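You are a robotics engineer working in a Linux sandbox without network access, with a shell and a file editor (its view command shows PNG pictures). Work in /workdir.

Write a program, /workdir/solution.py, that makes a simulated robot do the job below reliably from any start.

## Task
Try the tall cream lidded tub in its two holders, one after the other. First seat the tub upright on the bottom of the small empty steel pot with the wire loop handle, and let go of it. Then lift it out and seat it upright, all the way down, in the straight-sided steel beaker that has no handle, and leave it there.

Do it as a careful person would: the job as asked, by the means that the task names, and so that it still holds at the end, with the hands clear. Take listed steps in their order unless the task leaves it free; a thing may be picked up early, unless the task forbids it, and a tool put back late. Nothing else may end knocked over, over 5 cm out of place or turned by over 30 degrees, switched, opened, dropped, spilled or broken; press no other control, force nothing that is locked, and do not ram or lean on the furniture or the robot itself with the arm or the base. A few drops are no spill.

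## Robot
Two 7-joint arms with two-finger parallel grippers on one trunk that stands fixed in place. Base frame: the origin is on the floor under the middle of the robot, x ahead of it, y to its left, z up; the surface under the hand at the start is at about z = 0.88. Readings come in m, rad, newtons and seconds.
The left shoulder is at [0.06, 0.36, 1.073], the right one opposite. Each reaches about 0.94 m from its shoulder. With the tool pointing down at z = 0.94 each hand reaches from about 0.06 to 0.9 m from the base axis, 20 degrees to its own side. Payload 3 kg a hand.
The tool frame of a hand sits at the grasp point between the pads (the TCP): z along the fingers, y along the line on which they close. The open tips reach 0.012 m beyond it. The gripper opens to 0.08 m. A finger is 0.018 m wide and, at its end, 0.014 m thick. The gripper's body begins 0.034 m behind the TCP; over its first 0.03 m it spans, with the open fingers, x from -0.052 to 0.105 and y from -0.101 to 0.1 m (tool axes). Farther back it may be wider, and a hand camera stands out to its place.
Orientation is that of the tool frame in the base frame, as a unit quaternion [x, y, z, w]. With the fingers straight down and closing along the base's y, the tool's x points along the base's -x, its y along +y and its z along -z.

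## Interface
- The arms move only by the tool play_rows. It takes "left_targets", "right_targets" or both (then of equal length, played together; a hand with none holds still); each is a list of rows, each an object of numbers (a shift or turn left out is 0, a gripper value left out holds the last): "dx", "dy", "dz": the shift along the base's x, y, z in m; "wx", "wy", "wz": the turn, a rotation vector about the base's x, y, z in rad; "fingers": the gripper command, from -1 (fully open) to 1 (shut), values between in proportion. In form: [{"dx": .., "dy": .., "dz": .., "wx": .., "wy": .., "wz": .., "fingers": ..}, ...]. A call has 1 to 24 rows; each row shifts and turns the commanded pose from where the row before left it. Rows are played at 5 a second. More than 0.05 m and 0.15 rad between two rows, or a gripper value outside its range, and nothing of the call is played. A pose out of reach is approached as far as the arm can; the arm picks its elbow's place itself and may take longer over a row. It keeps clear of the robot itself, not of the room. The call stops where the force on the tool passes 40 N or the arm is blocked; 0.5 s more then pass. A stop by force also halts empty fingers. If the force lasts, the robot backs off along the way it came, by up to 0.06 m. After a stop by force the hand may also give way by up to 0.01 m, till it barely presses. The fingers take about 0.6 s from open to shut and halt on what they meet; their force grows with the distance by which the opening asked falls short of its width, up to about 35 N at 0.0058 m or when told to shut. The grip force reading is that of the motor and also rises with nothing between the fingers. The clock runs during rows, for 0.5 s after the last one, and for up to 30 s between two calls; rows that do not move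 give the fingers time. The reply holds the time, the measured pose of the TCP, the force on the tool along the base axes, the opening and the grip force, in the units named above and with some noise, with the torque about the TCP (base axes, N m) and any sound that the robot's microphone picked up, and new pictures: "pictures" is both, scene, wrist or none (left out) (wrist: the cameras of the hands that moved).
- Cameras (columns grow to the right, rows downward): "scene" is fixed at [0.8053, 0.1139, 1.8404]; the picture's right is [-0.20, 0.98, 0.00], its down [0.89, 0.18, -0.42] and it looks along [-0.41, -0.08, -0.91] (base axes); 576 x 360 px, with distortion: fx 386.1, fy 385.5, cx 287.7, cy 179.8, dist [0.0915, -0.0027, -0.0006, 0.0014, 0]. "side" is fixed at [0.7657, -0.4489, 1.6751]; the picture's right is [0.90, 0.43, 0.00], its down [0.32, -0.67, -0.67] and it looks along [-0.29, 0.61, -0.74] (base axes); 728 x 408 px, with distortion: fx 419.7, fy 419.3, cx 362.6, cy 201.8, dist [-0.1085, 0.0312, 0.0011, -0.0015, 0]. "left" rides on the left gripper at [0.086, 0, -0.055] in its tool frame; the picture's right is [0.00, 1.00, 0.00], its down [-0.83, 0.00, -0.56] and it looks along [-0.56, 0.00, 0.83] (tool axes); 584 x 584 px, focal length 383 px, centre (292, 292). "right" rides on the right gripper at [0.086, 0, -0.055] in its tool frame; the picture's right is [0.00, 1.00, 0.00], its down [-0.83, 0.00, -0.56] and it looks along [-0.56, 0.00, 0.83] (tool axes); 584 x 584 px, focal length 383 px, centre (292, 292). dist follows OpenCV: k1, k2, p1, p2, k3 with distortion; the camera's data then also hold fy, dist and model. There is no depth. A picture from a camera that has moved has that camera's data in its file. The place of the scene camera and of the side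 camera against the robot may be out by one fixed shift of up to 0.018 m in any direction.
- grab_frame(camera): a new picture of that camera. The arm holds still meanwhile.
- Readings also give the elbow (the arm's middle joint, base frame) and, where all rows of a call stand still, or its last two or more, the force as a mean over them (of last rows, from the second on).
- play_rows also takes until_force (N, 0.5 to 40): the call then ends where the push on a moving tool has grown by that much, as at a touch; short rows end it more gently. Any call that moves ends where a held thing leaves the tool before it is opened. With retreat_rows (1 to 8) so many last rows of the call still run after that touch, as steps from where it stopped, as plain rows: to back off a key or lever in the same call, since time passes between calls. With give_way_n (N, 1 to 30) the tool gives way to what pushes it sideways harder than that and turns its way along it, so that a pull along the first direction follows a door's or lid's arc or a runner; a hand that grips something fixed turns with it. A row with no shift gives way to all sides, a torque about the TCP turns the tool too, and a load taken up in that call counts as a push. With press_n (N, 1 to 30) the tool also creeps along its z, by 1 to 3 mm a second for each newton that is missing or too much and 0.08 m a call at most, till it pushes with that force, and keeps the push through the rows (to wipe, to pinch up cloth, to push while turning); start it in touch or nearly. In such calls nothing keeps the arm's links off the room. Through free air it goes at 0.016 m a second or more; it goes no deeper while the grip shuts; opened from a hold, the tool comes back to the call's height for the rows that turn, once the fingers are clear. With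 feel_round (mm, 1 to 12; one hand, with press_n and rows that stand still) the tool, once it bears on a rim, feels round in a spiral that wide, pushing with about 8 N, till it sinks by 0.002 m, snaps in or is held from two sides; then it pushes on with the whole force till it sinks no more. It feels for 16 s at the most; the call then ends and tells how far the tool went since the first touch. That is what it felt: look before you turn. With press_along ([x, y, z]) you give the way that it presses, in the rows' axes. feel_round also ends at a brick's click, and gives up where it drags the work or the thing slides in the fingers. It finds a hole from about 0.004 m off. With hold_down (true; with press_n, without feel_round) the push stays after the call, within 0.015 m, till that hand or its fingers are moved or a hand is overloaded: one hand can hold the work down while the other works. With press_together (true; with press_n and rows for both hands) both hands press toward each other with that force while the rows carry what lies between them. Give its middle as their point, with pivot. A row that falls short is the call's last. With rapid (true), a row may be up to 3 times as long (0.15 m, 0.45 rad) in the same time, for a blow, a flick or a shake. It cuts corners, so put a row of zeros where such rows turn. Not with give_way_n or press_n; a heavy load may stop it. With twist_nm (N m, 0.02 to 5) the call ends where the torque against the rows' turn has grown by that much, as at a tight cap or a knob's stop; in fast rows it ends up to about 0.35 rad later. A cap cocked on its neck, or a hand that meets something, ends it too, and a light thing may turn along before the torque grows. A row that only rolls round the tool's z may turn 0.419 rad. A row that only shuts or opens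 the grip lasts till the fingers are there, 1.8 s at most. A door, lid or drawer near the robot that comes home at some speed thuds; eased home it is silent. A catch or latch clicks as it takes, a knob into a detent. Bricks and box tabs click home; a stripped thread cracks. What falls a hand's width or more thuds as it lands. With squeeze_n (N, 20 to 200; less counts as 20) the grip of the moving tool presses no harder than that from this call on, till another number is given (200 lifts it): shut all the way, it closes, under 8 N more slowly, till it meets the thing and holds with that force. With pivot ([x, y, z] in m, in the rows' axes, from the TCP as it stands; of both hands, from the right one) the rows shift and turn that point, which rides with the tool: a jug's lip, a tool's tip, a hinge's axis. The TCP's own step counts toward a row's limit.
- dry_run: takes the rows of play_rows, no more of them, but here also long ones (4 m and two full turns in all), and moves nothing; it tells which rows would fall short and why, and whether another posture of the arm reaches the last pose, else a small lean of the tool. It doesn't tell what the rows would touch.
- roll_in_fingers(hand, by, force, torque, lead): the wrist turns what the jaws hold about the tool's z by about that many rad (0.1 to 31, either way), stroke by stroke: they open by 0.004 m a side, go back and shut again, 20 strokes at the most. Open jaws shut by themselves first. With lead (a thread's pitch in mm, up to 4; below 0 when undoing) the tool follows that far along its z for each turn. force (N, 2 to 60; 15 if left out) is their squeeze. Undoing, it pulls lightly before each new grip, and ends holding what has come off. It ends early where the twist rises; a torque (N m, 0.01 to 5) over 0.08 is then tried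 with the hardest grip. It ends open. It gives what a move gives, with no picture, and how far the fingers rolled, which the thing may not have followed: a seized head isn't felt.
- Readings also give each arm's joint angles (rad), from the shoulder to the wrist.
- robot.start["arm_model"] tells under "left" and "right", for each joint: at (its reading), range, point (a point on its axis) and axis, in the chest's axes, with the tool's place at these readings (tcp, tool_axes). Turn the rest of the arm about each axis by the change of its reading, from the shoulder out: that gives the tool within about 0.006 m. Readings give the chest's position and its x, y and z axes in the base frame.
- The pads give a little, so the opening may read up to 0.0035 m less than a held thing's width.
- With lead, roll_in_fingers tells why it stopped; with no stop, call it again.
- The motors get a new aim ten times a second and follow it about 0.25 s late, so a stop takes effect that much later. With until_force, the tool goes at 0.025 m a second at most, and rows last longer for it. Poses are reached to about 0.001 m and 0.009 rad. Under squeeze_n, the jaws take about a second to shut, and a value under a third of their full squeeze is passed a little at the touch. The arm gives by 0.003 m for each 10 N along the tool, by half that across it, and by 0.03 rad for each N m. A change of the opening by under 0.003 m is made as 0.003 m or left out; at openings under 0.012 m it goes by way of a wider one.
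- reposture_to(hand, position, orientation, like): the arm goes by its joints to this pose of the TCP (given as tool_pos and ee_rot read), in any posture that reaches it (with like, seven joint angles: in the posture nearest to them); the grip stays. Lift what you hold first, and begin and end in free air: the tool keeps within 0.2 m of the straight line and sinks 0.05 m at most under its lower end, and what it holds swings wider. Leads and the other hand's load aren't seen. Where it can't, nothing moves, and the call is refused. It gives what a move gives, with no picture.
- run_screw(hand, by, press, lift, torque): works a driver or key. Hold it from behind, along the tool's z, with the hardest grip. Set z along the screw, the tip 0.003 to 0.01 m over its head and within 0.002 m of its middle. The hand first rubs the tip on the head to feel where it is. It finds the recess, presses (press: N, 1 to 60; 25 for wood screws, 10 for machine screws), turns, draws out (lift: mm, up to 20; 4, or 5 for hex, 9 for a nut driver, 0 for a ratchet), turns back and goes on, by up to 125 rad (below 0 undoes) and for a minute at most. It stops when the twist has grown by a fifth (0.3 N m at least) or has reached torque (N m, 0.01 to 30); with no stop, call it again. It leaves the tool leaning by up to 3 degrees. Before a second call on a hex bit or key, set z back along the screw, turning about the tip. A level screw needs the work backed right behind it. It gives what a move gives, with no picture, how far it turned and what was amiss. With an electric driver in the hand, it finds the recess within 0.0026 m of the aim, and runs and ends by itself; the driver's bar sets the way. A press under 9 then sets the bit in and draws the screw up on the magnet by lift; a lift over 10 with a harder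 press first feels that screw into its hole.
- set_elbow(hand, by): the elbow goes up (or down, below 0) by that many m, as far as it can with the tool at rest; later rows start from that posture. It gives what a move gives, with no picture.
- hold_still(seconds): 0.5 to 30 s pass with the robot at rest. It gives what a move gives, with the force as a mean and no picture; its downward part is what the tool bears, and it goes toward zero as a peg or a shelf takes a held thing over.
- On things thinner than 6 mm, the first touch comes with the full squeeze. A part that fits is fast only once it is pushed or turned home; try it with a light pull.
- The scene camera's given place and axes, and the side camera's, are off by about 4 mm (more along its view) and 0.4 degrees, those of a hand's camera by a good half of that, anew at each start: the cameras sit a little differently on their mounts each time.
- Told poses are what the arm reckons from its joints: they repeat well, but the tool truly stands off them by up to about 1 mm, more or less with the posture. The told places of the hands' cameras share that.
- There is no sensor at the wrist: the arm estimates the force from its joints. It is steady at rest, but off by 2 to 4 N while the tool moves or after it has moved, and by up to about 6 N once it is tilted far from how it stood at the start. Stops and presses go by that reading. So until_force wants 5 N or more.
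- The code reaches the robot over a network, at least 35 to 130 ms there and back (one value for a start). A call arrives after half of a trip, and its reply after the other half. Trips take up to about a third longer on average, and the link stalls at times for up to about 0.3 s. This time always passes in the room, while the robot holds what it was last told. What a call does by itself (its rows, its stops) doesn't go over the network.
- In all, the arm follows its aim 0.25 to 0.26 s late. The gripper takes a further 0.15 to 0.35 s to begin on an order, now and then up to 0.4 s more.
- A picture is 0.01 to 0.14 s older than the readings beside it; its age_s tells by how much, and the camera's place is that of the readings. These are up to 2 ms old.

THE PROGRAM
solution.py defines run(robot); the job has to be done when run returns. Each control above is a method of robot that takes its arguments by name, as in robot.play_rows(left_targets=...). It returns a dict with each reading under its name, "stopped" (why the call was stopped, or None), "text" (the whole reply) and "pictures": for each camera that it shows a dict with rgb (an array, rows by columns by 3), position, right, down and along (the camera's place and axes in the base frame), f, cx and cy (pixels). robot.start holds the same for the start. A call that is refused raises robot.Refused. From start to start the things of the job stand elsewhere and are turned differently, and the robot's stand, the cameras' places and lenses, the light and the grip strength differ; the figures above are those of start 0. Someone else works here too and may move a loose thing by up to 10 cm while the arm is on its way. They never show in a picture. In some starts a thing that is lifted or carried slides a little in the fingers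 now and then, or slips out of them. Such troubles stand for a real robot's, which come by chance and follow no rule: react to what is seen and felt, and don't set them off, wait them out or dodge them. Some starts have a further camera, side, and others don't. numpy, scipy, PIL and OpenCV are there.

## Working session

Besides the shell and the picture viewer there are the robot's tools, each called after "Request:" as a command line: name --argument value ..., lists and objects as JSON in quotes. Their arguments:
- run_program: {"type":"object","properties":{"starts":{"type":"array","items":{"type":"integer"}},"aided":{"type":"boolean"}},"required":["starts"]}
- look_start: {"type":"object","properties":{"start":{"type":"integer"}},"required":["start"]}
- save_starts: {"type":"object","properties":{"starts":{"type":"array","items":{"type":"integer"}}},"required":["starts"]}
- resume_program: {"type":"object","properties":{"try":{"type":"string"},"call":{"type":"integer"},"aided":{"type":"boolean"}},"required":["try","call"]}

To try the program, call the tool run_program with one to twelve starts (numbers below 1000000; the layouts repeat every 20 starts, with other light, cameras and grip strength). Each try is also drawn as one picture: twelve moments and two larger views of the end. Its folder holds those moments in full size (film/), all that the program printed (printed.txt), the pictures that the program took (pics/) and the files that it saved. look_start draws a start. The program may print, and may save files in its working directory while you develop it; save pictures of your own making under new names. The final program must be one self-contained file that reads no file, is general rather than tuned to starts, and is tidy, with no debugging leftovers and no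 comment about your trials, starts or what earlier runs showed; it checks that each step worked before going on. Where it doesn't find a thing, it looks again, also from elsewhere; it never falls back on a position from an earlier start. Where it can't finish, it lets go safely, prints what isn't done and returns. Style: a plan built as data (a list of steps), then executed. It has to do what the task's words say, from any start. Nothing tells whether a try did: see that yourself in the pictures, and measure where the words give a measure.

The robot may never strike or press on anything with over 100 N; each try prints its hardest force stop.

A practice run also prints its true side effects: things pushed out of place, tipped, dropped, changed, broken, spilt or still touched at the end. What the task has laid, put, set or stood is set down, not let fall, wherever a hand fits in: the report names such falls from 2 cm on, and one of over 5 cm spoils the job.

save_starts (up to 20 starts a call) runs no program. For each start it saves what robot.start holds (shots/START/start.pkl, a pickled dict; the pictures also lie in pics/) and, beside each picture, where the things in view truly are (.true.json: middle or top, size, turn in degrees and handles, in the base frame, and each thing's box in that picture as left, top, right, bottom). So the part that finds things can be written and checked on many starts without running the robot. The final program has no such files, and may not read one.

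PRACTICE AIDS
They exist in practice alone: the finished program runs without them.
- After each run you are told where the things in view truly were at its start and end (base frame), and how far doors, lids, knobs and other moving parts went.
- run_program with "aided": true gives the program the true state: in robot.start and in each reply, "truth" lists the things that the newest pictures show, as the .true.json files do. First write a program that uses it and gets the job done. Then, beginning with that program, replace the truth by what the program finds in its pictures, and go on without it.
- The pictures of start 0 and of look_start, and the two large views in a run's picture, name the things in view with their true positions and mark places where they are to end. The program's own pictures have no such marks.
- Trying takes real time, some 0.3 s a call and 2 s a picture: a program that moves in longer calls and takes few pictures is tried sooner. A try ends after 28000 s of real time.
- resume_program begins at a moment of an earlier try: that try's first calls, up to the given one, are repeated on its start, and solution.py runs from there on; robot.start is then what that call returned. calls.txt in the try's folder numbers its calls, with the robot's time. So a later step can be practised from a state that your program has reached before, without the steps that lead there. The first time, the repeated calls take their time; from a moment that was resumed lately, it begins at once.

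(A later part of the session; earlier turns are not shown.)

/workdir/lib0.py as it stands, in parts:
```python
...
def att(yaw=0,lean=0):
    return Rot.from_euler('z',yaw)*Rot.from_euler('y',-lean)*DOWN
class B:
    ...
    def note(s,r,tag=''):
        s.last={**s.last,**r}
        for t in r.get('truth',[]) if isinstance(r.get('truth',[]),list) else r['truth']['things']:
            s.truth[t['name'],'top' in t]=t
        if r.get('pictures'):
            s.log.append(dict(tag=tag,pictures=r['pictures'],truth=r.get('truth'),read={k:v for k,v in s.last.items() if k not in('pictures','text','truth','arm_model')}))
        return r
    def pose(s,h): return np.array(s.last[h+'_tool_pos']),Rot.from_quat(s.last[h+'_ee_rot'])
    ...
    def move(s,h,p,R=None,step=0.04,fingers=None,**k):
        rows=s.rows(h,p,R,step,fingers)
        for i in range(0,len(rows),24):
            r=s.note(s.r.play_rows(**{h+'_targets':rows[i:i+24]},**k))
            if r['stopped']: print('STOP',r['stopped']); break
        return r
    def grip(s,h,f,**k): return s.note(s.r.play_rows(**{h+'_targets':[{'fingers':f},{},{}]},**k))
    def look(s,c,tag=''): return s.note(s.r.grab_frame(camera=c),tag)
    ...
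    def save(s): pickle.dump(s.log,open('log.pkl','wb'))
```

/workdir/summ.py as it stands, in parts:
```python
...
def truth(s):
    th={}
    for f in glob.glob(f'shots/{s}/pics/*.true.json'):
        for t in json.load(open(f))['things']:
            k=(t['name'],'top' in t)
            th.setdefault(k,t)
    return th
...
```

```bash
cd /workdir; ls runs/002_start2 runs/002_start2/pics | head -70; grep -v -E '^(left_|right_|chest|time_s)' runs/002_start2/printed.txt | cut -c1-700
```

```text
runs/002_start2:
calls.txt
film
film.png
log.pkl
pics
printed.txt
solution.py

runs/002_start2/pics:
000_left.json
000_left.png
000_right.json
000_right.png
000_scene.json
000_scene.png
000_side.json
000_side.png
006_right.json
006_right.png
008_right.json
008_right.png
011_right.json
011_right.png
013_left.json
013_left.png
016_right.json
016_right.png
017_left.json
017_left.png
018_side.json
018_side.png
023_right.json
023_right.png
026_right.json
026_right.png
029_right.json
029_right.png
031_right.json
031_right.png
035_right.json
035_right.png
037_right.json
037_right.png
042_right.json
042_right.png
045_right.json
045_right.png
047_right.json
047_right.png
049_right.json
049_right.png
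053_right.json
053_right.png
<class 'list'>
{'stopped': None, 'text': 'right hand would fall short: row 4, 5, 6 (row 4: the arm would meet the other arm; short by 0.075 m and 0.0 rad; no clear posture reaches the last pose from here)', 'right hand would fall short': 'row 4, 5, 6 (row 4: the arm would meet the other arm; short by 0.075 m and 0.0 rad; no clear posture reaches the last pose from here)', 'truth': [{'name': 'tall tub', 'centre': [0.483, -0.154, 0.941], 'size': [0.062, 0.062, 0.122], 'yaw': 106.0, 'tilt': 0, 'foot_top_z': [0.88, 1.002]}, {'name': 'melting pot', 'top': [0.555, 0.121, 0.884], 'size': [0.05, 0.05], 'yaw': 68.0}, {'name': 'steel beaker', 'top': [0.488, -0.02, 0.884], 'size': [0.043, 0.043], 'yaw': 79.0}, {'name
{'stopped': None, 'text': 'every row is in reach', 'every row is in reach': '', 'truth': [{'name': 'tall tub', 'centre': [0.483, -0.154, 0.941], 'size': [0.062, 0.062, 0.122], 'yaw': 106.0, 'tilt': 0, 'foot_top_z': [0.88, 1.002]}, {'name': 'melting pot', 'top': [0.555, 0.121, 0.884], 'size': [0.05, 0.05], 'yaw': 68.0}, {'name': 'steel beaker', 'top': [0.488, -0.02, 0.884], 'size': [0.043, 0.043], 'yaw': 79.0}, {'name': 'tall tub lid', 'centre': [0.483, -0.154, 1.001], 'size': [0.07, 0.07, 0.01], 'yaw': 106.0, 'tilt': 0, 'foot_top_z': [0.996, 1.006]}, {'name': 'melting pot', 'centre': [0.571, 0.162, 0.909], 'size': [0.18, 0.09, 0.057], 'yaw': 68.0, 'tilt': 0, 'foot_top_z': [0.88, 0.937], 'han
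right joints allow a turn about the tool's z of: [1.745, -4.014]
down 10.7 [0.4825, -0.1538, 0.9784] [0.0, 1.0, 0.0, 0.0] F [0.0, 0.4, 2.5] T [0.13, 0.02, 0.03] w 0.08 0.0 None
 13.6 [0.3223, 0.0652, 1.1193] [0.465, 0.85, -0.117, 0.217] F [1.6, 1.5, -1.8] T [-0.12, 0.32, -0.22] w 0.08 0.0 None
right joints allow a turn about the tool's z of: [1.571, -4.014]
still 20.5 [0.4825, -0.154, 0.9783] [0.0, 1.0, 0.0, 0.0] F [0.0, 0.7, 0.7] T [0.16, -0.01, -0.07] w 0.061 20.2 None
up 22.3 [0.4826, -0.1538, 1.0699] [0.0, 1.0, 0.0, 0.0] F [1.0, 0.0, -0.5] T [0.06, 0.02, -0.04] w 0.061 20.3 None
still 23.5 [0.4826, -0.1538, 1.0696] [0.0, 1.0, 0.0, 0.0] F [1.2, 0.0, -0.5] T [0.06, 0.04, -0.04] w 0.061 20.9 None
over 27.1 [0.5855, 0.1201, 1.0697] [0.0, 1.0, 0.0, 0.0] F [0.7, -0.6, -0.4] T [0.19, 0.01, 0.01] w 0.061 20.2 None
over 28.3 [0.5545, 0.1209, 1.0501] [0.0, 1.0, 0.0, 0.001] F [1.9, 0.3, -0.5] T [0.06, 0.13, -0.07] w 0.061 20.8 None
STOP stopped in row 14 (right hand): the force on the tool changed by as much as was asked; the commanded pose now lies on the row's line, as far along as the tool got
seat 31.7 [0.5551, 0.1211, 0.9951] [0.0, 1.0, 0.0, 0.0] F [0.8, 0.9, 1.8] T [0.08, 0.11, -0.05] w 0.061 20.1 stopped in row 14 (right hand): the force on the tool changed by as much as was asked; the commanded pose now lies on the row's line, as far along as the tool got
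right joints allow a turn about the tool's z of: [1.222, -4.887]
stopped in row 14 (right hand): the force on the tool changed by as much as was asked; the commanded pose now lies on the row's line, as far along as the tool got
still 32.9 [0.5551, 0.1211, 0.9951] [0.0, 1.0, 0.0, 0.0] F [0.5, 1.0, 1.8] T [0.08, 0.09, -0.05] w 0.061 20.4 None
open 34.5 [0.5551, 0.1211, 0.9951] [0.0, 1.0, 0.0, 0.0] F [0.6, 0.9, 1.8] T [0.06, 0.1, -0.05] w 0.08 0.1 None
{'name': 'tall tub', 'centre': [0.555, 0.121, 0.945], 'size': [0.062, 0.062, 0.122], 'yaw': 103.0, 'tilt': 0, 'foot_top_z': [0.884, 1.006]} {'name': 'tall tub lid', 'centre': [0.555, 0.121, 1.005], 'size': [0.07, 0.07, 0.01], 'yaw': 103.0, 'tilt': 0, 'foot_top_z': [1.0, 1.01]}
down 41.6 [0.5556, 0.1213, 0.9951] [0.0, 1.0, 0.0, 0.0] F [-0.4, 0.4, 1.8] T [0.07, -0.07, 0.04] w 0.08 0.0 None
shut 43.7 [0.5556, 0.1213, 0.9951] [0.0, 1.0, 0.0, 0.0] F [-0.1, 0.3, 1.9] T [0.07, -0.03, 0.04] w 0.061 41.2 None
up 45.1 [0.5547, 0.1211, 1.0705] [0.0, 1.0, 0.0, 0.0] F [0.0, 0.9, -1.1] T [-0.01, 0.0, 0.0] w 0.061 41.1 None
over 47.4 [0.5186, -0.0197, 1.0696] [0.0, 1.0, 0.0, 0.0] F [-0.1, 1.2, 0.1] T [0.05, 0.05, -0.11] w 0.061 40.9 None
over 48.6 [0.4882, -0.0204, 1.0644] [-0.001, 1.0, 0.0, 0.0] F [2.1, 0.0, 0.6] T [0.22, 0.11, -0.19] w 0.061 40.3 None
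STOP stopped in row 13 (right hand): the force on the tool changed by as much as was asked; the commanded pose now lies on the row's line, as far along as the tool got
seat 52.0 [0.4883, -0.0203, 1.0074] [0.0, 1.0, 0.0, 0.0] F [0.2, 0.4, 3.4] T [0.05, -0.09, -0.03] w 0.0608 40.8 stopped in row 13 (right hand): the force on the tool changed by as much as was asked; the commanded pose now lies on the row's line, as far along as the tool got
right joints allow a turn about the tool's z of: [1.396, -4.363]
stopped in row 13 (right hand): the force on the tool changed by as much as was asked; the commanded pose now lies on the row's line, as far along as the tool got
open 53.7 [0.4883, -0.0203, 1.0074] [0.0, 1.0, 0.0, 0.0] F [0.1, 0.4, 3.3] T [0.01, -0.11, -0.03] w 0.0798 0.1 None
{'name': 'tall tub', 'centre': [0.488, -0.025, 0.957], 'size': [0.062, 0.062, 0.122], 'yaw': 103.0, 'tilt': 0, 'foot_top_z': [0.896, 1.019]} {'name': 'tall tub lid', 'centre': [0.488, -0.025, 1.018], 'size': [0.07, 0.07, 0.01], 'yaw': 103.0, 'tilt': 0, 'foot_top_z': [1.013, 1.023]}
```

View /workdir/runs/002_start2/film.png

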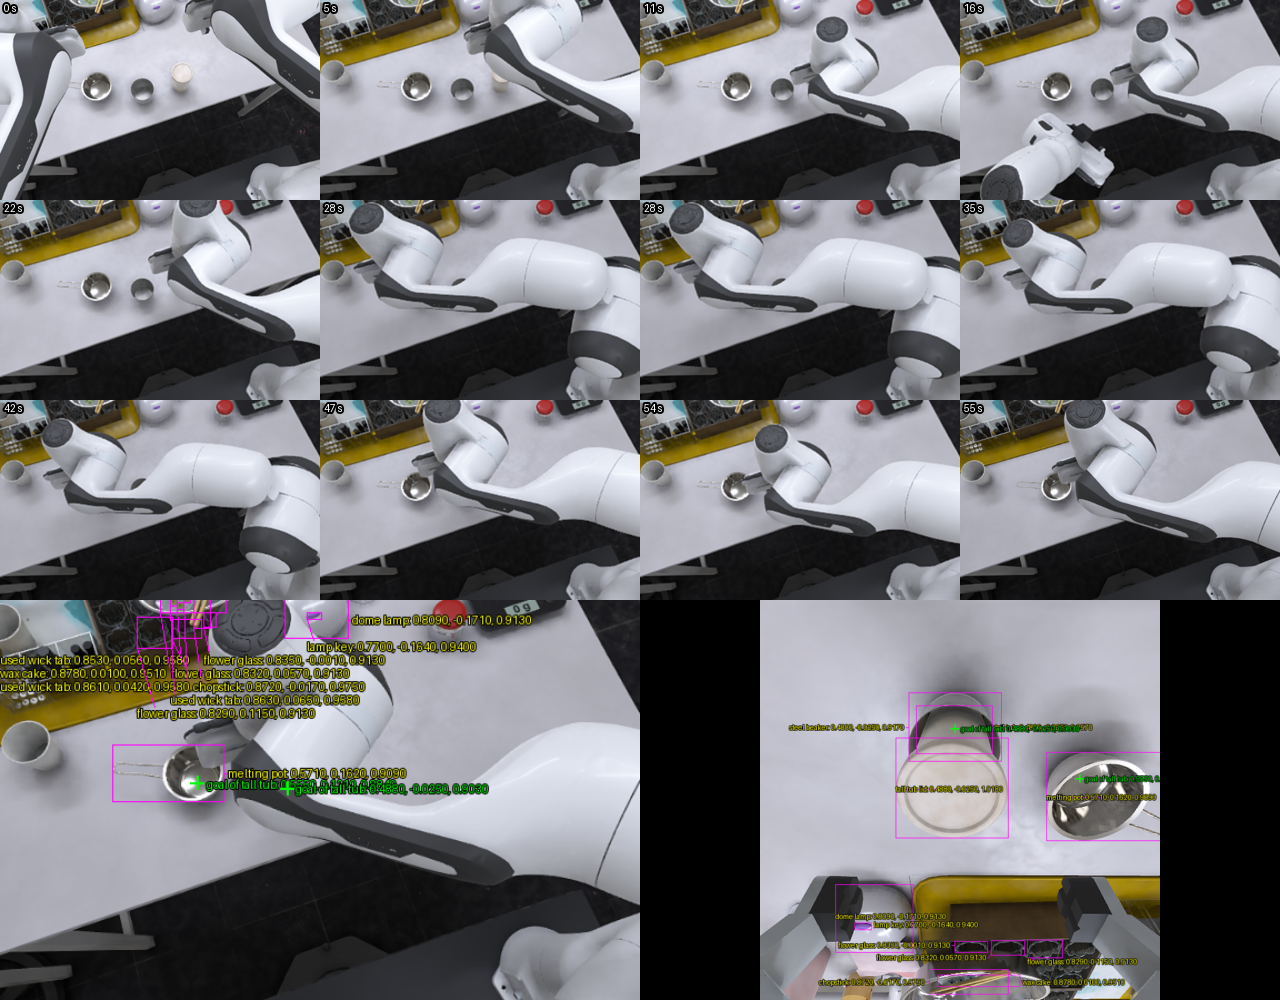

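```bash
cd /workdir; cat > sheet.py <<'E'
import pickle,cv2,numpy as np,sys
L=pickle.load(open(sys.argv[1]+'/log.pkl','rb'))
tags=sys.argv[2].split(',') if len(sys.argv)>2 and sys.argv[2] else None
S=int(sys.argv[3]) if len(sys.argv)>3 else 390
n=1560//S
ims=[]
for e in L:
    if tags and e['tag'] not in tags: continue
    if not tags and e['tag']=='start': continue
    for c,p in e['pictures'].items():
        im=cv2.resize(p['rgb'],(S,S),interpolation=cv2.INTER_AREA).copy()
        cv2.putText(im,e['tag']+' '+c,(5,20),0,.6,(255,0,0),2); ims.append(im)
    if e.get('truth'):
        print(e['tag'],[(t['name'],t.get('centre'),t.get('tilt')) for t in e['truth'] if t['name'] in('tall tub','steel beaker','melting pot') and 'centre' in t])
while len(ims)%n: ims.append(np.zeros((S,S,3),np.uint8))
cv2.imwrite('dbg/sheet.png',np.vstack([np.hstack(ims[i:i+n]) for i in range(0,len(ims),n)])[:,:,::-1])
E
python3 sheet.py runs/002_start2 "" 312
```

```text
a [('tall tub', [0.483, -0.154, 0.941], 0), ('steel beaker', [0.488, -0.02, 0.917], 0), ('melting pot', [0.571, 0.162, 0.909], 0)]
b [('tall tub', [0.483, -0.154, 0.941], 0), ('steel beaker', [0.488, -0.02, 0.917], 0), ('melting pot', [0.571, 0.162, 0.909], 0)]
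c [('tall tub', [0.483, -0.154, 0.941], 0), ('steel beaker', [0.488, -0.02, 0.917], 0), ('melting pot', [0.571, 0.162, 0.909], 0)]
d [('tall tub', [0.483, -0.154, 0.941], 0), ('steel beaker', [0.488, -0.02, 0.917], 0), ('melting pot', [0.571, 0.162, 0.909], 0)]
e [('tall tub', [0.483, -0.154, 0.941], 0), ('steel beaker', [0.488, -0.02, 0.917], 0), ('melting pot', [0.571, 0.162, 0.909], 0)]
f [('tall tub', [0.483, -0.154, 0.941], 0), ('steel beaker', [0.488, -0.02, 0.917], 0), ('melting pot', [0.571, 0.162, 0.909], 0)]
f [('tall tub', [0.483, -0.154, 0.941], 0), ('steel beaker', [0.488, -0.02, 0.917], 0), ('melting pot', [0.571, 0.162, 0.909], 0)]
g [('tall tub', [0.483, -0.154, 1.02], 0), ('steel beaker', [0.488, -0.02, 0.917], 0), ('melting pot', [0.571, 0.162, 0.909], 0)]
h [('tall tub', [0.586, 0.121, 1.019], 0), ('melting pot', [0.571, 0.162, 0.909], 0), ('steel beaker', [0.488, -0.02, 0.917], 0)]
i [('tall tub', [0.555, 0.121, 1.0], 0), ('melting pot', [0.571, 0.162, 0.909], 0), ('steel beaker', [0.488, -0.02, 0.917], 0)]
j [('tall tub', [0.555, 0.121, 0.945], 0), ('melting pot', [0.571, 0.162, 0.909], 0), ('steel beaker', [0.488, -0.02, 0.917], 0)]
k [('tall tub', [0.555, 0.121, 0.945], 0), ('melting pot', [0.571, 0.162, 0.909], 0), ('steel beaker', [0.488, -0.02, 0.917], 0)]
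l [('tall tub', [0.555, 0.121, 0.945], 0), ('melting pot', [0.571, 0.162, 0.909], 0), ('steel beaker', [0.488, -0.02, 0.917], 0)]
m [('tall tub', [0.554, 0.121, 1.02], 0), ('melting pot', [0.571, 0.162, 0.909], 0), ('steel beaker', [0.488, -0.02, 0.917], 0)]
n [('tall tub', [0.518, -0.02, 1.02], 0), ('steel beaker', [0.488, -0.02, 0.917], 0), ('melting pot', [0.571, 0.162, 0.909], 0)]
o [('tall tub', [0.488, -0.02, 1.014], 0), ('steel beaker', [0.488, -0.02, 0.917], 0), ('melting pot', [0.571, 0.162, 0.909], 0)]
p [('tall tub', [0.488, -0.02, 0.957], 0), ('steel beaker', [0.488, -0.02, 0.917], 0), ('melting pot', [0.571, 0.162, 0.909], 0)]
q [('tall tub', [0.488, -0.025, 0.957], 0), ('steel beaker', [0.488, -0.025, 0.917], 0), ('melting pot', [0.571, 0.162, 0.909], 0)]
```

View /workdir/dbg/sheet.png

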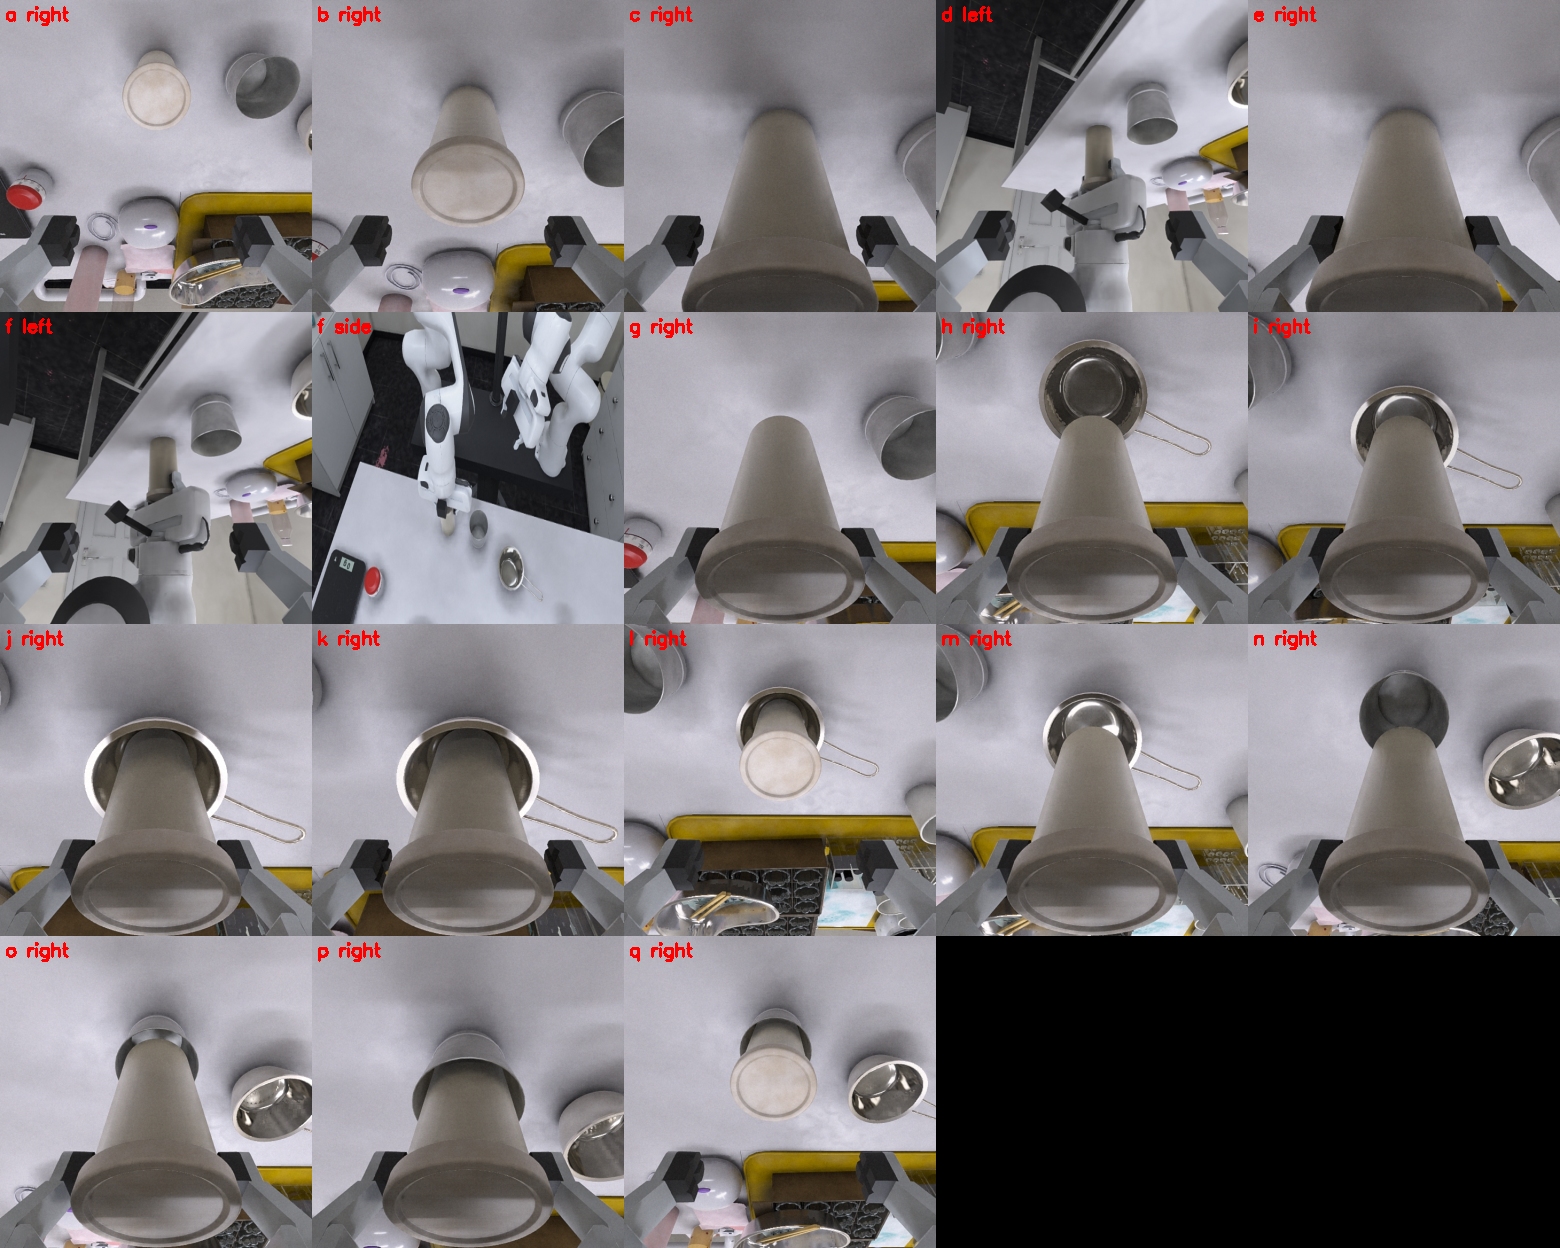

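```bash
cd /workdir; cat runs/002_start2/calls.txt | cut -c1-150 | tail -8; ls runs/002_start2/film; python3 - <<'E'
import pickle,cv2,numpy as np
L={(e['tag'],c):p for e in pickle.load(open('runs/002_start2/log.pkl','rb')) for c,p in e['pictures'].items()}
def crop(k,x,y,r=100,s=3.5,g=1):
    im=L[k]['rgb']; im=cv2.copyMakeBorder(im,r,r,r,r,cv2.BORDER_CONSTANT)[y:y+2*r,x:x+2*r]
    im=np.clip(im.astype(float)*g,0,255).astype(np.uint8)
    return cv2.resize(im,(700,700),interpolation=cv2.INTER_CUBIC)
cv2.imwrite('dbg/z.png',np.vstack([np.hstack([crop(('n','right'),292,175,g=2),crop(('a','right'),485,160,g=1.5)]),np.hstack([crop(('f','left'),370,230,120,g=1.3),crop(('p','right'),292,260,130,g=1.5)])])[:,:,::-1])
E
```

```text
37 47.5 s grab_frame
38 48.6 s play_rows
39 48.7 s grab_frame
40 52.0 s play_rows
41 52.1 s grab_frame
42 53.7 s play_rows
43 55.3 s play_rows
44 55.4 s grab_frame
00_0s.png
01_5s.png
02_11s.png
03_16s.png
04_22s.png
05_28s.png
06_28s.png
07_35s.png
08_42s.png
09_47s.png
10_54s.png
11_55s.png
```

View /workdir/dbg/z.png

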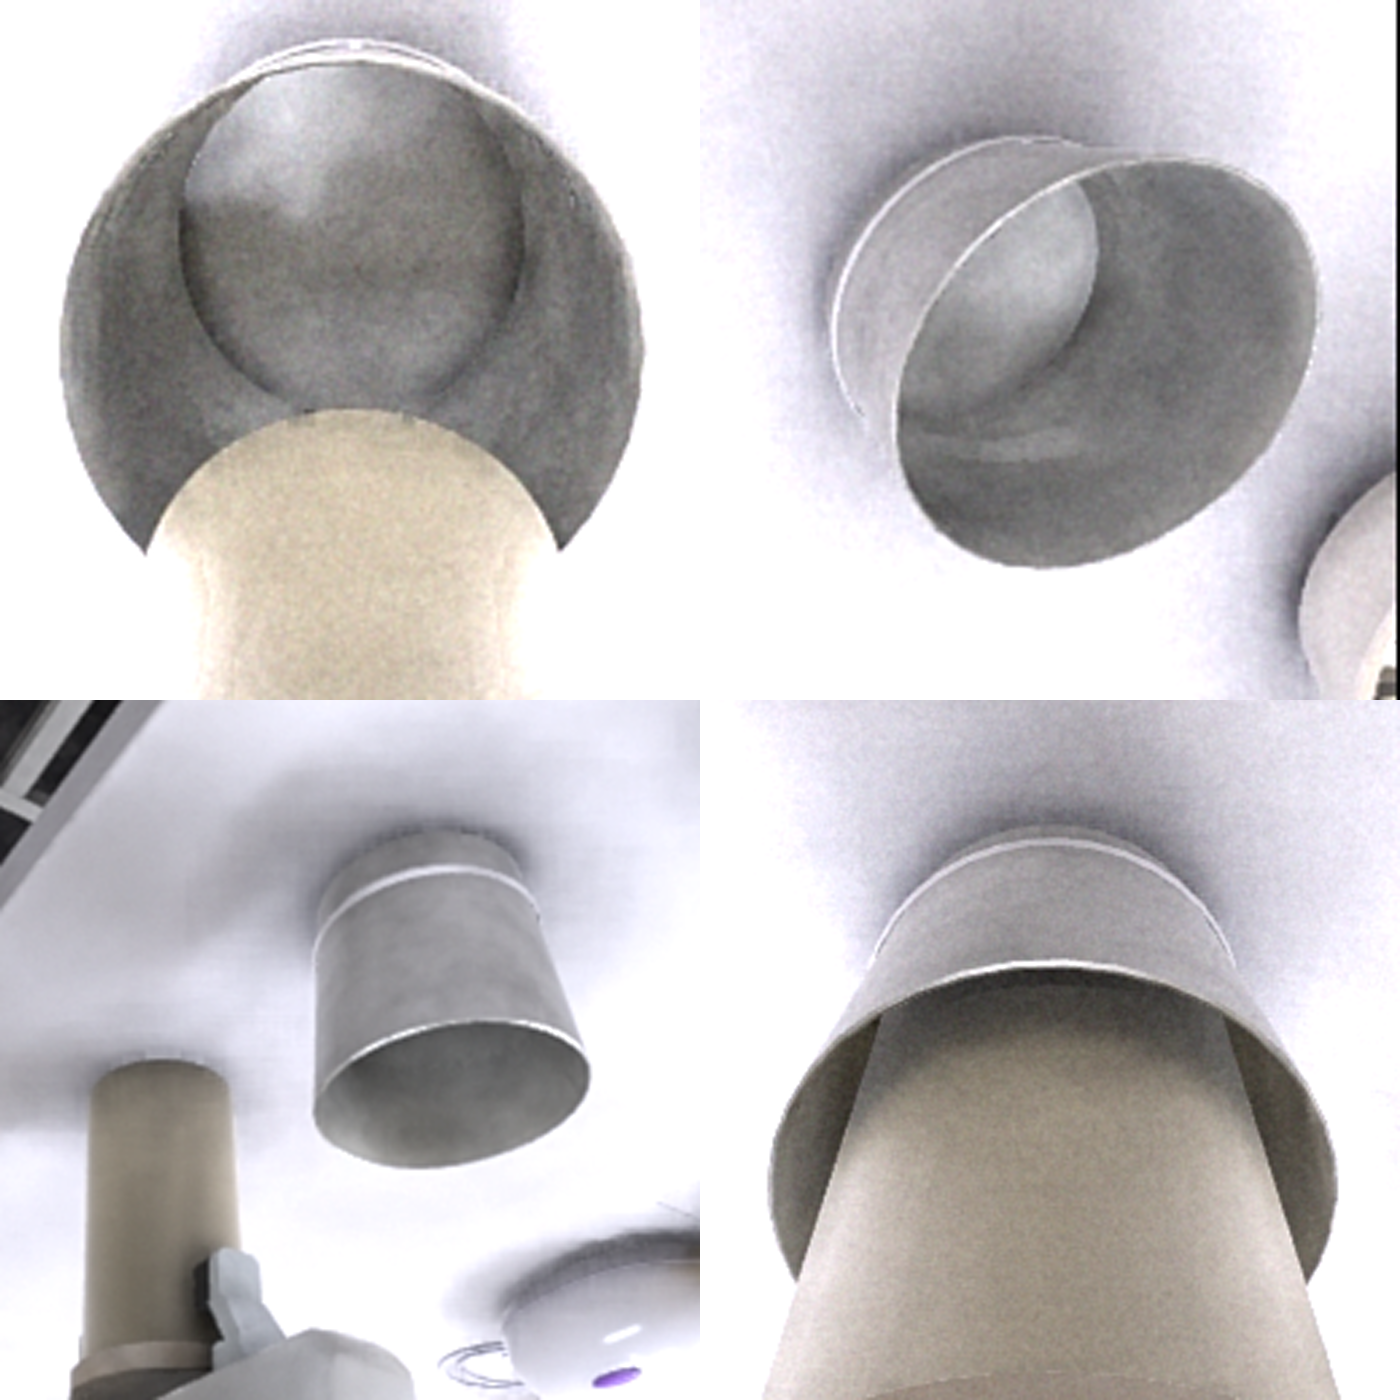

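```bash
cd /workdir; python3 - <<'E'
import pickle,cv2,numpy as np
f=cv2.imread('runs/002_start2/film.png'); print(f.shape)
a=cv2.resize(f[770:810,160:520],None,fx=4,fy=4,interpolation=cv2.INTER_CUBIC)
L={(e['tag'],c):p for e in pickle.load(open('runs/002_start2/log.pkl','rb')) for c,p in e['pictures'].items()}
def proj(p,X):
    d=X-p['position']; z=d@p['along']; return np.stack([p['cx']+p['f']*(d@p['right'])/z,p['cy']+p['f']*(d@p['down'])/z],-1)
def show(k,circs,x,y,r,g):
    p=L[k]; im=cv2.copyMakeBorder(p['rgb'],r,r,r,r,cv2.BORDER_CONSTANT)[y:y+2*r,x:x+2*r]
    im=np.clip(im.astype(float)*g,0,255).astype(np.uint8); s=720/(2*r)
    im=cv2.resize(im,(720,720),interpolation=cv2.INTER_CUBIC)
    t=np.linspace(0,6.283,60)
    for (cx,cy,cz,rr) in circs:
        uv=proj(p,np.stack([cx+rr*np.cos(t),cy+rr*np.sin(t),cz+0*t],1))
        for u,v in uv: cv2.circle(im,(int((u-x+r)*s),int((v-y+r)*s)),1,(255,0,0),-1)
    return im[:,:,::-1]
B=[(0.488,-0.02,0.954,0.037),(0.488,-0.02,0.884,0.03)]
T=[(0.483,-0.154,0.88,0.031),(0.483,-0.154,1.006,0.035),(0.483,-0.154,0.996,0.035)]
r1=np.hstack([show(('n','right'),B,292,175,100,1.7),show(('a','right'),B,485,160,100,1.3)])
r2=np.hstack([show(('f','left'),T+B[:1]+[(0.488,-0.02,0.88,0.034),(0.488,-0.02,0.896,0.036)],370,230,120,1.3),show(('b','right'),T,292,290,150,1.3)])
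cv2.imwrite('dbg/z.png',np.vstack([a,r1,r2]))
E
```

```text
(1000, 1280, 3)
```

View /workdir/dbg/z.png

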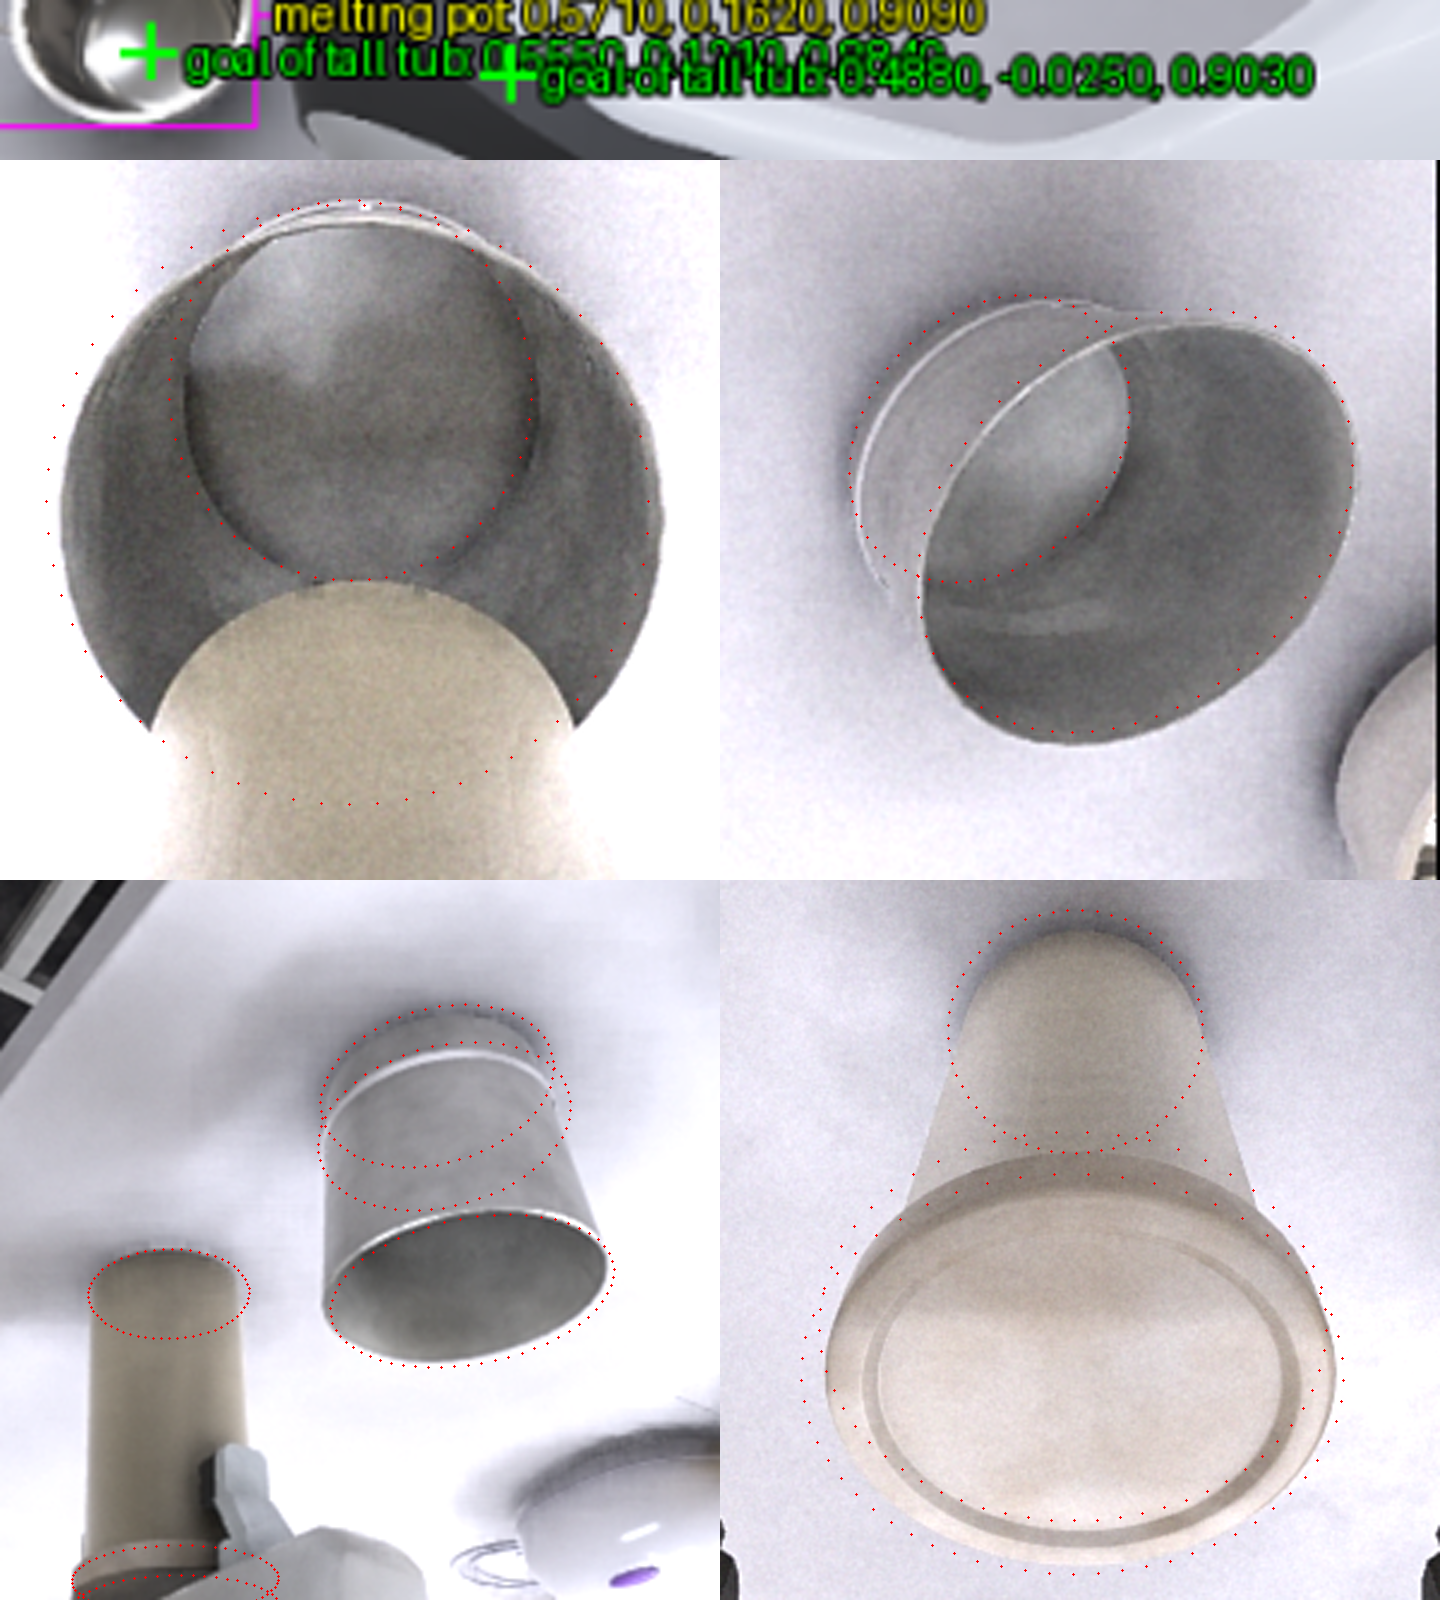

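```bash
cd /workdir; cat lib0.py > solution.py; cat >> solution.py <<'E'
def run(robot):
    b=B(robot); h='right'
    def tr(tag):
        b.show(h,tag); print('     ',[(k[0],t['centre'],t['foot_top_z'],t['tilt']) for k,t in b.truth.items() if k[0] in('tall tub','steel beaker') and not k[1]])
    tr('start')
    for n in (8,15,25):
        r=b.note(robot.play_rows(right_targets=[{}]*12,press_n=n)); tr(f'press {n}')
    r=b.note(robot.play_rows(right_targets=[{}]*12,press_n=15,feel_round=4)); tr('feel'); print(r['text'][-400:])
    b.look(h,'a')
    p=b.pose(h)[0]
    b.move(h,p+[0,0,0.003],att()); tr('ease')
    b.grip(h,-1); tr('open'); b.look(h,'b')
    for i in range(5):
        b.move(h,b.pose(h)[0]+[0,0,0.008],att()); tr('up')
    b.look(h,'c')
    b.save()
E
```

```text
(no output)
```

Request:
resume_program --try "runs/002_start2" --call 41 --aided true

```text
start 2: the program ran to its end; ended at 85 s after 14 calls; force stops 0; side effects: none; picture: runs/003_start2/film.png
truly, at the start (base frame, m): tall tub middle [0.483, -0.154, 0.941], turned 106.0 degrees; melting pot top [0.555, 0.121, 0.884], turned 68.0 degrees; steel beaker top [0.488, -0.02, 0.884], turned 79.0 degrees; tall tub lid middle [0.483, -0.154, 1.001], turned 106.0 degrees; melting pot middle [0.571, 0.162, 0.909], turned 68.0 degrees; steel beaker middle [0.488, -0.02, 0.917], turned 79.0 degrees; clean paper cup middle [0.684, 0.36, 0.916], turned -158.0 degrees; dial middle [0.695, -0.4, 0.928], turned to 0.0 degrees (shut 0.0, open 355.0); dye bottle cap middle [0.809, 0.229, 0.932], turned 125.0 degrees; fragrance bottle cap middle [0.824, 0.294, 0.964], turned 100.0 degrees; fragrance bottle cap middle [0.812, 0.322, 0.964], turned 100.0 degrees; lamp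 key middle [0.77, -0.164, 0.94], slid to -0.0 (shut 0.0, open 0.002); dye bottle cap middle [0.814, 0.264, 0.932], turned 56.0 degrees; kitchen timer middle [0.695, -0.4, 0.897], turned -90.0 degrees; dye bottle middle [0.809, 0.229, 0.91], turned 125.0 degrees; dye bottle cap middle [0.837, 0.231, 0.932], turned 91.0 degrees
truly, at the end (base frame, m): tall tub middle [0.488, -0.021, 0.957], turned 102.0 degrees; melting pot top [0.555, 0.121, 0.884], turned 68.0 degrees; steel beaker top [0.487, -0.021, 0.884], turned 78.0 degrees; tall tub lid middle [0.488, -0.02, 1.018], turned 102.0 degrees; steel beaker middle [0.487, -0.021, 0.917], turned 78.0 degrees; melting pot middle [0.571, 0.162, 0.909], turned 68.0 degrees; lamp key middle [0.77, -0.164, 0.94], slid to -0.0 (shut 0.0, open 0.002); flower glass middle [0.835, -0.001, 0.913], turned 126.0 degrees; flower glass middle [0.832, 0.057, 0.913], turned 104.0 degrees; dome lamp middle [0.809, -0.171, 0.913], turned 102.0 degrees; used wick tab middle [0.853, 0.056, 0.958], turned 90.0 degrees; used wick tab middle [0.861, 0.042, 0.958], turned 90.0 degrees; chopstick middle [0.872, -0.017, 0.975], turned 150.0 degrees; flower glass middle [0.829, 0.115, 0.913], turned 113.0 degrees; used wick tab middle [0.863, 0.065, 0.958], turned 90.0 degrees; wax cake middle [0.878, 0.01, 0.951], turned 90.0 degrees
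truly, parts that move: dial turns from 0 (shut) to 355 (open) degrees: 0 at the start, 0 to 0 on the way, 0 at the end; lamp key slides from 0 (shut) to 2 (open) mm: -0 at the start, -0 to -0 on the way, -0 at the end
.0608 40.8 None
      [('tall tub', [0.488, -0.02, 0.957], [0.896, 1.018], 0), ('steel beaker', [0.488, -0.02, 0.917], [0.88, 0.954], 0)]
feel 78.0 [0.489, -0.0197, 1.0072] [0.001, 1.0, 0.003, 0.001] F [1.1, 2.0, 8.3] T [0.04, 0.22, -0.02] w 0.0608 40.2 None
      [('tall tub', [0.488, -0.019, 0.957], [0.896, 1.019], 1), ('steel beaker', [0.488, -0.019, 0.917], [0.88, 0.954], 0)]
2]
right_width: 0.0608
right_gripper_force: 40.2
right_joint angles: [0.316, 0.073, 0.358, 2.157, -0.028, 0.911, 0.693]
right_elbow: [0.146, -0.3009, 1.3821]
right joints allow a turn about the tool's z of: [1.396, -4.363]
the right tool went since the first touch: [0.0002, 0.0002, 0.0]
chest position: [-0.0001, 0.0001, 1.0731]
chest axes: [[1.0, 0.0, 0.0001], [0.0, 1.0, 0.0], [-0.0001, 0.0, 1.0]]
ease 78.9 [0.4888, -0.02, 1.0073] [0.001, 1.0, -0.003, -0.001] F [-0.2, 0.3, 2.7] T [0.04, -0.01, 0.0] w 0.0608 41.1 None
      [('tall tub', [0.488, -0.02, 0.957], [0.896, 1.019], 1), ('steel beaker', [0.488, -0.02, 0.917], [0.88, 0.954], 0)]
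open 80.5 [0.4886, -0.0209, 1.0062] [0.001, 1.0, -0.003, -0.001] F [0.6, -0.2, 1.0] T [0.07, 0.06, 0.0] w 0.0798 0.1 None
      [('tall tub', [0.488, -0.021, 0.957], [0.896, 1.019], 0), ('steel beaker', [0.487, -0.021, 0.917], [0.88, 0.954], 0)]
up 81.4 [0.489, -0.0202, 1.0144] [0.001, 1.0, -0.003, -0.001] F [-0.9, 0.7, -0.1] T [0.1, -0.18, -0.17] w 0.0798 0.1 None
      [('tall tub', [0.488, -0.021, 0.957], [0.896, 1.019], 0), ('steel beaker', [0.487, -0.021, 0.917], [0.88, 0.954], 0)]
up 82.2 [0.4888, -0.0202, 1.0226] [0.001, 1.0, 0.001, 0.001] F [0.0, 0.5, -0.5] T [0.07, -0.06, -0.07] w 0.0798 0.0 None
      [('tall tub', [0.488, -0.021, 0.957], [0.896, 1.019], 0), ('steel beaker', [0.487, -0.021, 0.917], [0.88, 0.954], 0)]
up 83.1 [0.4887, -0.02, 1.0302] [-0.004, 1.0, 0.001, 0.001] F [-0.1, 0.3, -0.9] T [0.04, -0.12, -0.11] w 0.0798 0.0 None
      [('tall tub', [0.488, -0.021, 0.957], [0.896, 1.019], 0), ('steel beaker', [0.487, -0.021, 0.917], [0.88, 0.954], 0)]
up 83.9 [0.4886, -0.0204, 1.038] [0.001, 1.0, 0.001, 0.001] F [0.4, -0.3, -0.6] T [0.15, 0.01, -0.08] w 0.0798 0.0 None
      [('tall tub', [0.488, -0.021, 0.957], [0.896, 1.019], 0), ('steel beaker', [0.487, -0.021, 0.917], [0.88, 0.954], 0)]
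up 84.7 [0.4889, -0.0204, 1.0463] [0.001, 1.0, 0.003, -0.003] F [0.4, 0.9, -1.0] T [-0.09, 0.04, -0.09] w 0.0798 0.1 None
      [('tall tub', [0.488, -0.021, 0.957], [0.896, 1.019], 0), ('steel beaker', [0.487, -0.021, 0.917], [0.88, 0.954], 0)]
```

```bash
cd /workdir; head -8 runs/003_start2/printed.txt | cut -c1-250
```

```text
start 52.1 [0.4883, -0.0204, 1.0074] [0.0, 1.0, 0.0, 0.0] F [0.0, 0.3, 3.6] T [0.02, -0.14, -0.02] w 0.0608 40.8 None
      [('tall tub', [0.488, -0.02, 0.957], [0.896, 1.018], 0), ('steel beaker', [0.488, -0.02, 0.917], [0.88, 0.954], 0)]
press 8 55.1 [0.4884, -0.0203, 1.0074] [-0.001, 1.0, 0.0, 0.0] F [-0.5, -0.1, 7.3] T [-0.02, -0.08, 0.0] w 0.0608 40.9 None
      [('tall tub', [0.488, -0.02, 0.957], [0.896, 1.018], 0), ('steel beaker', [0.488, -0.02, 0.917], [0.88, 0.954], 0)]
press 15 58.1 [0.4886, -0.0201, 1.0073] [-0.001, 1.0, -0.001, 0.0] F [-2.4, -1.0, 14.5] T [-0.15, 0.01, -0.02] w 0.0608 40.6 None
      [('tall tub', [0.488, -0.02, 0.957], [0.896, 1.018], 0), ('steel beaker', [0.488, -0.02, 0.917], [0.88, 0.954], 0)]
press 25 61.1 [0.4886, -0.02, 1.0072] [-0.001, 1.0, -0.001, 0.003] F [-1.7, -2.3, 23.8] T [-0.19, 0.08, -0.01] w 0.0608 40.8 None
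      [('tall tub', [0.488, -0.02, 0.957], [0.896, 1.018], 0), ('steel beaker', [0.488, -0.02, 0.917], [0.88, 0.954], 0)]
```

```bash
cd /workdir; cat lib0.py > solution.py; cat >> solution.py <<'E'
def run(robot):
    b=B(robot); h='right'
    def tr(tag):
        print(tag,b.last[h+'_tool_pos'],b.last[h+'_wrist_force'],[(t['centre'],t['foot_top_z'][0],t['tilt'],t['yaw']) for k,t in b.truth.items() if k[0] in('tall tub','steel beaker') and not k[1]])
    p=b.pose(h)[0]
    for dx,dy,yaw in [(0,0,.1),(0,0,.2),(0,0,.3),(0,0,.4),(.001,0,0),(.001,.001,0),(0,.001,0),(-.001,.001,0),(-.001,0,0),(-.001,-.001,0),(0,-.001,0),(.001,-.001,0),(.002,0,0),(0,.002,0),(-.002,0,0),(0,-.002,0),(.004,0,0),(-.004,0,0),(0,0,0)]:
        b.move(h,b.pose(h)[0]+[0,0,0.008],None)
        b.move(h,p+[dx,dy,0.008],att(yaw))
        b.move(h,p+[dx,dy,-0.02],att(yaw),step=0.004,until_force=8); tr(f'{dx} {dy} {yaw}')
    b.move(h,p+[0,0,0.015],att())
    b.grip(h,-1); tr('released')
    b.note(robot.hold_still(seconds=3)); tr('later')
    b.save()
E
```

```text
(no output)
```

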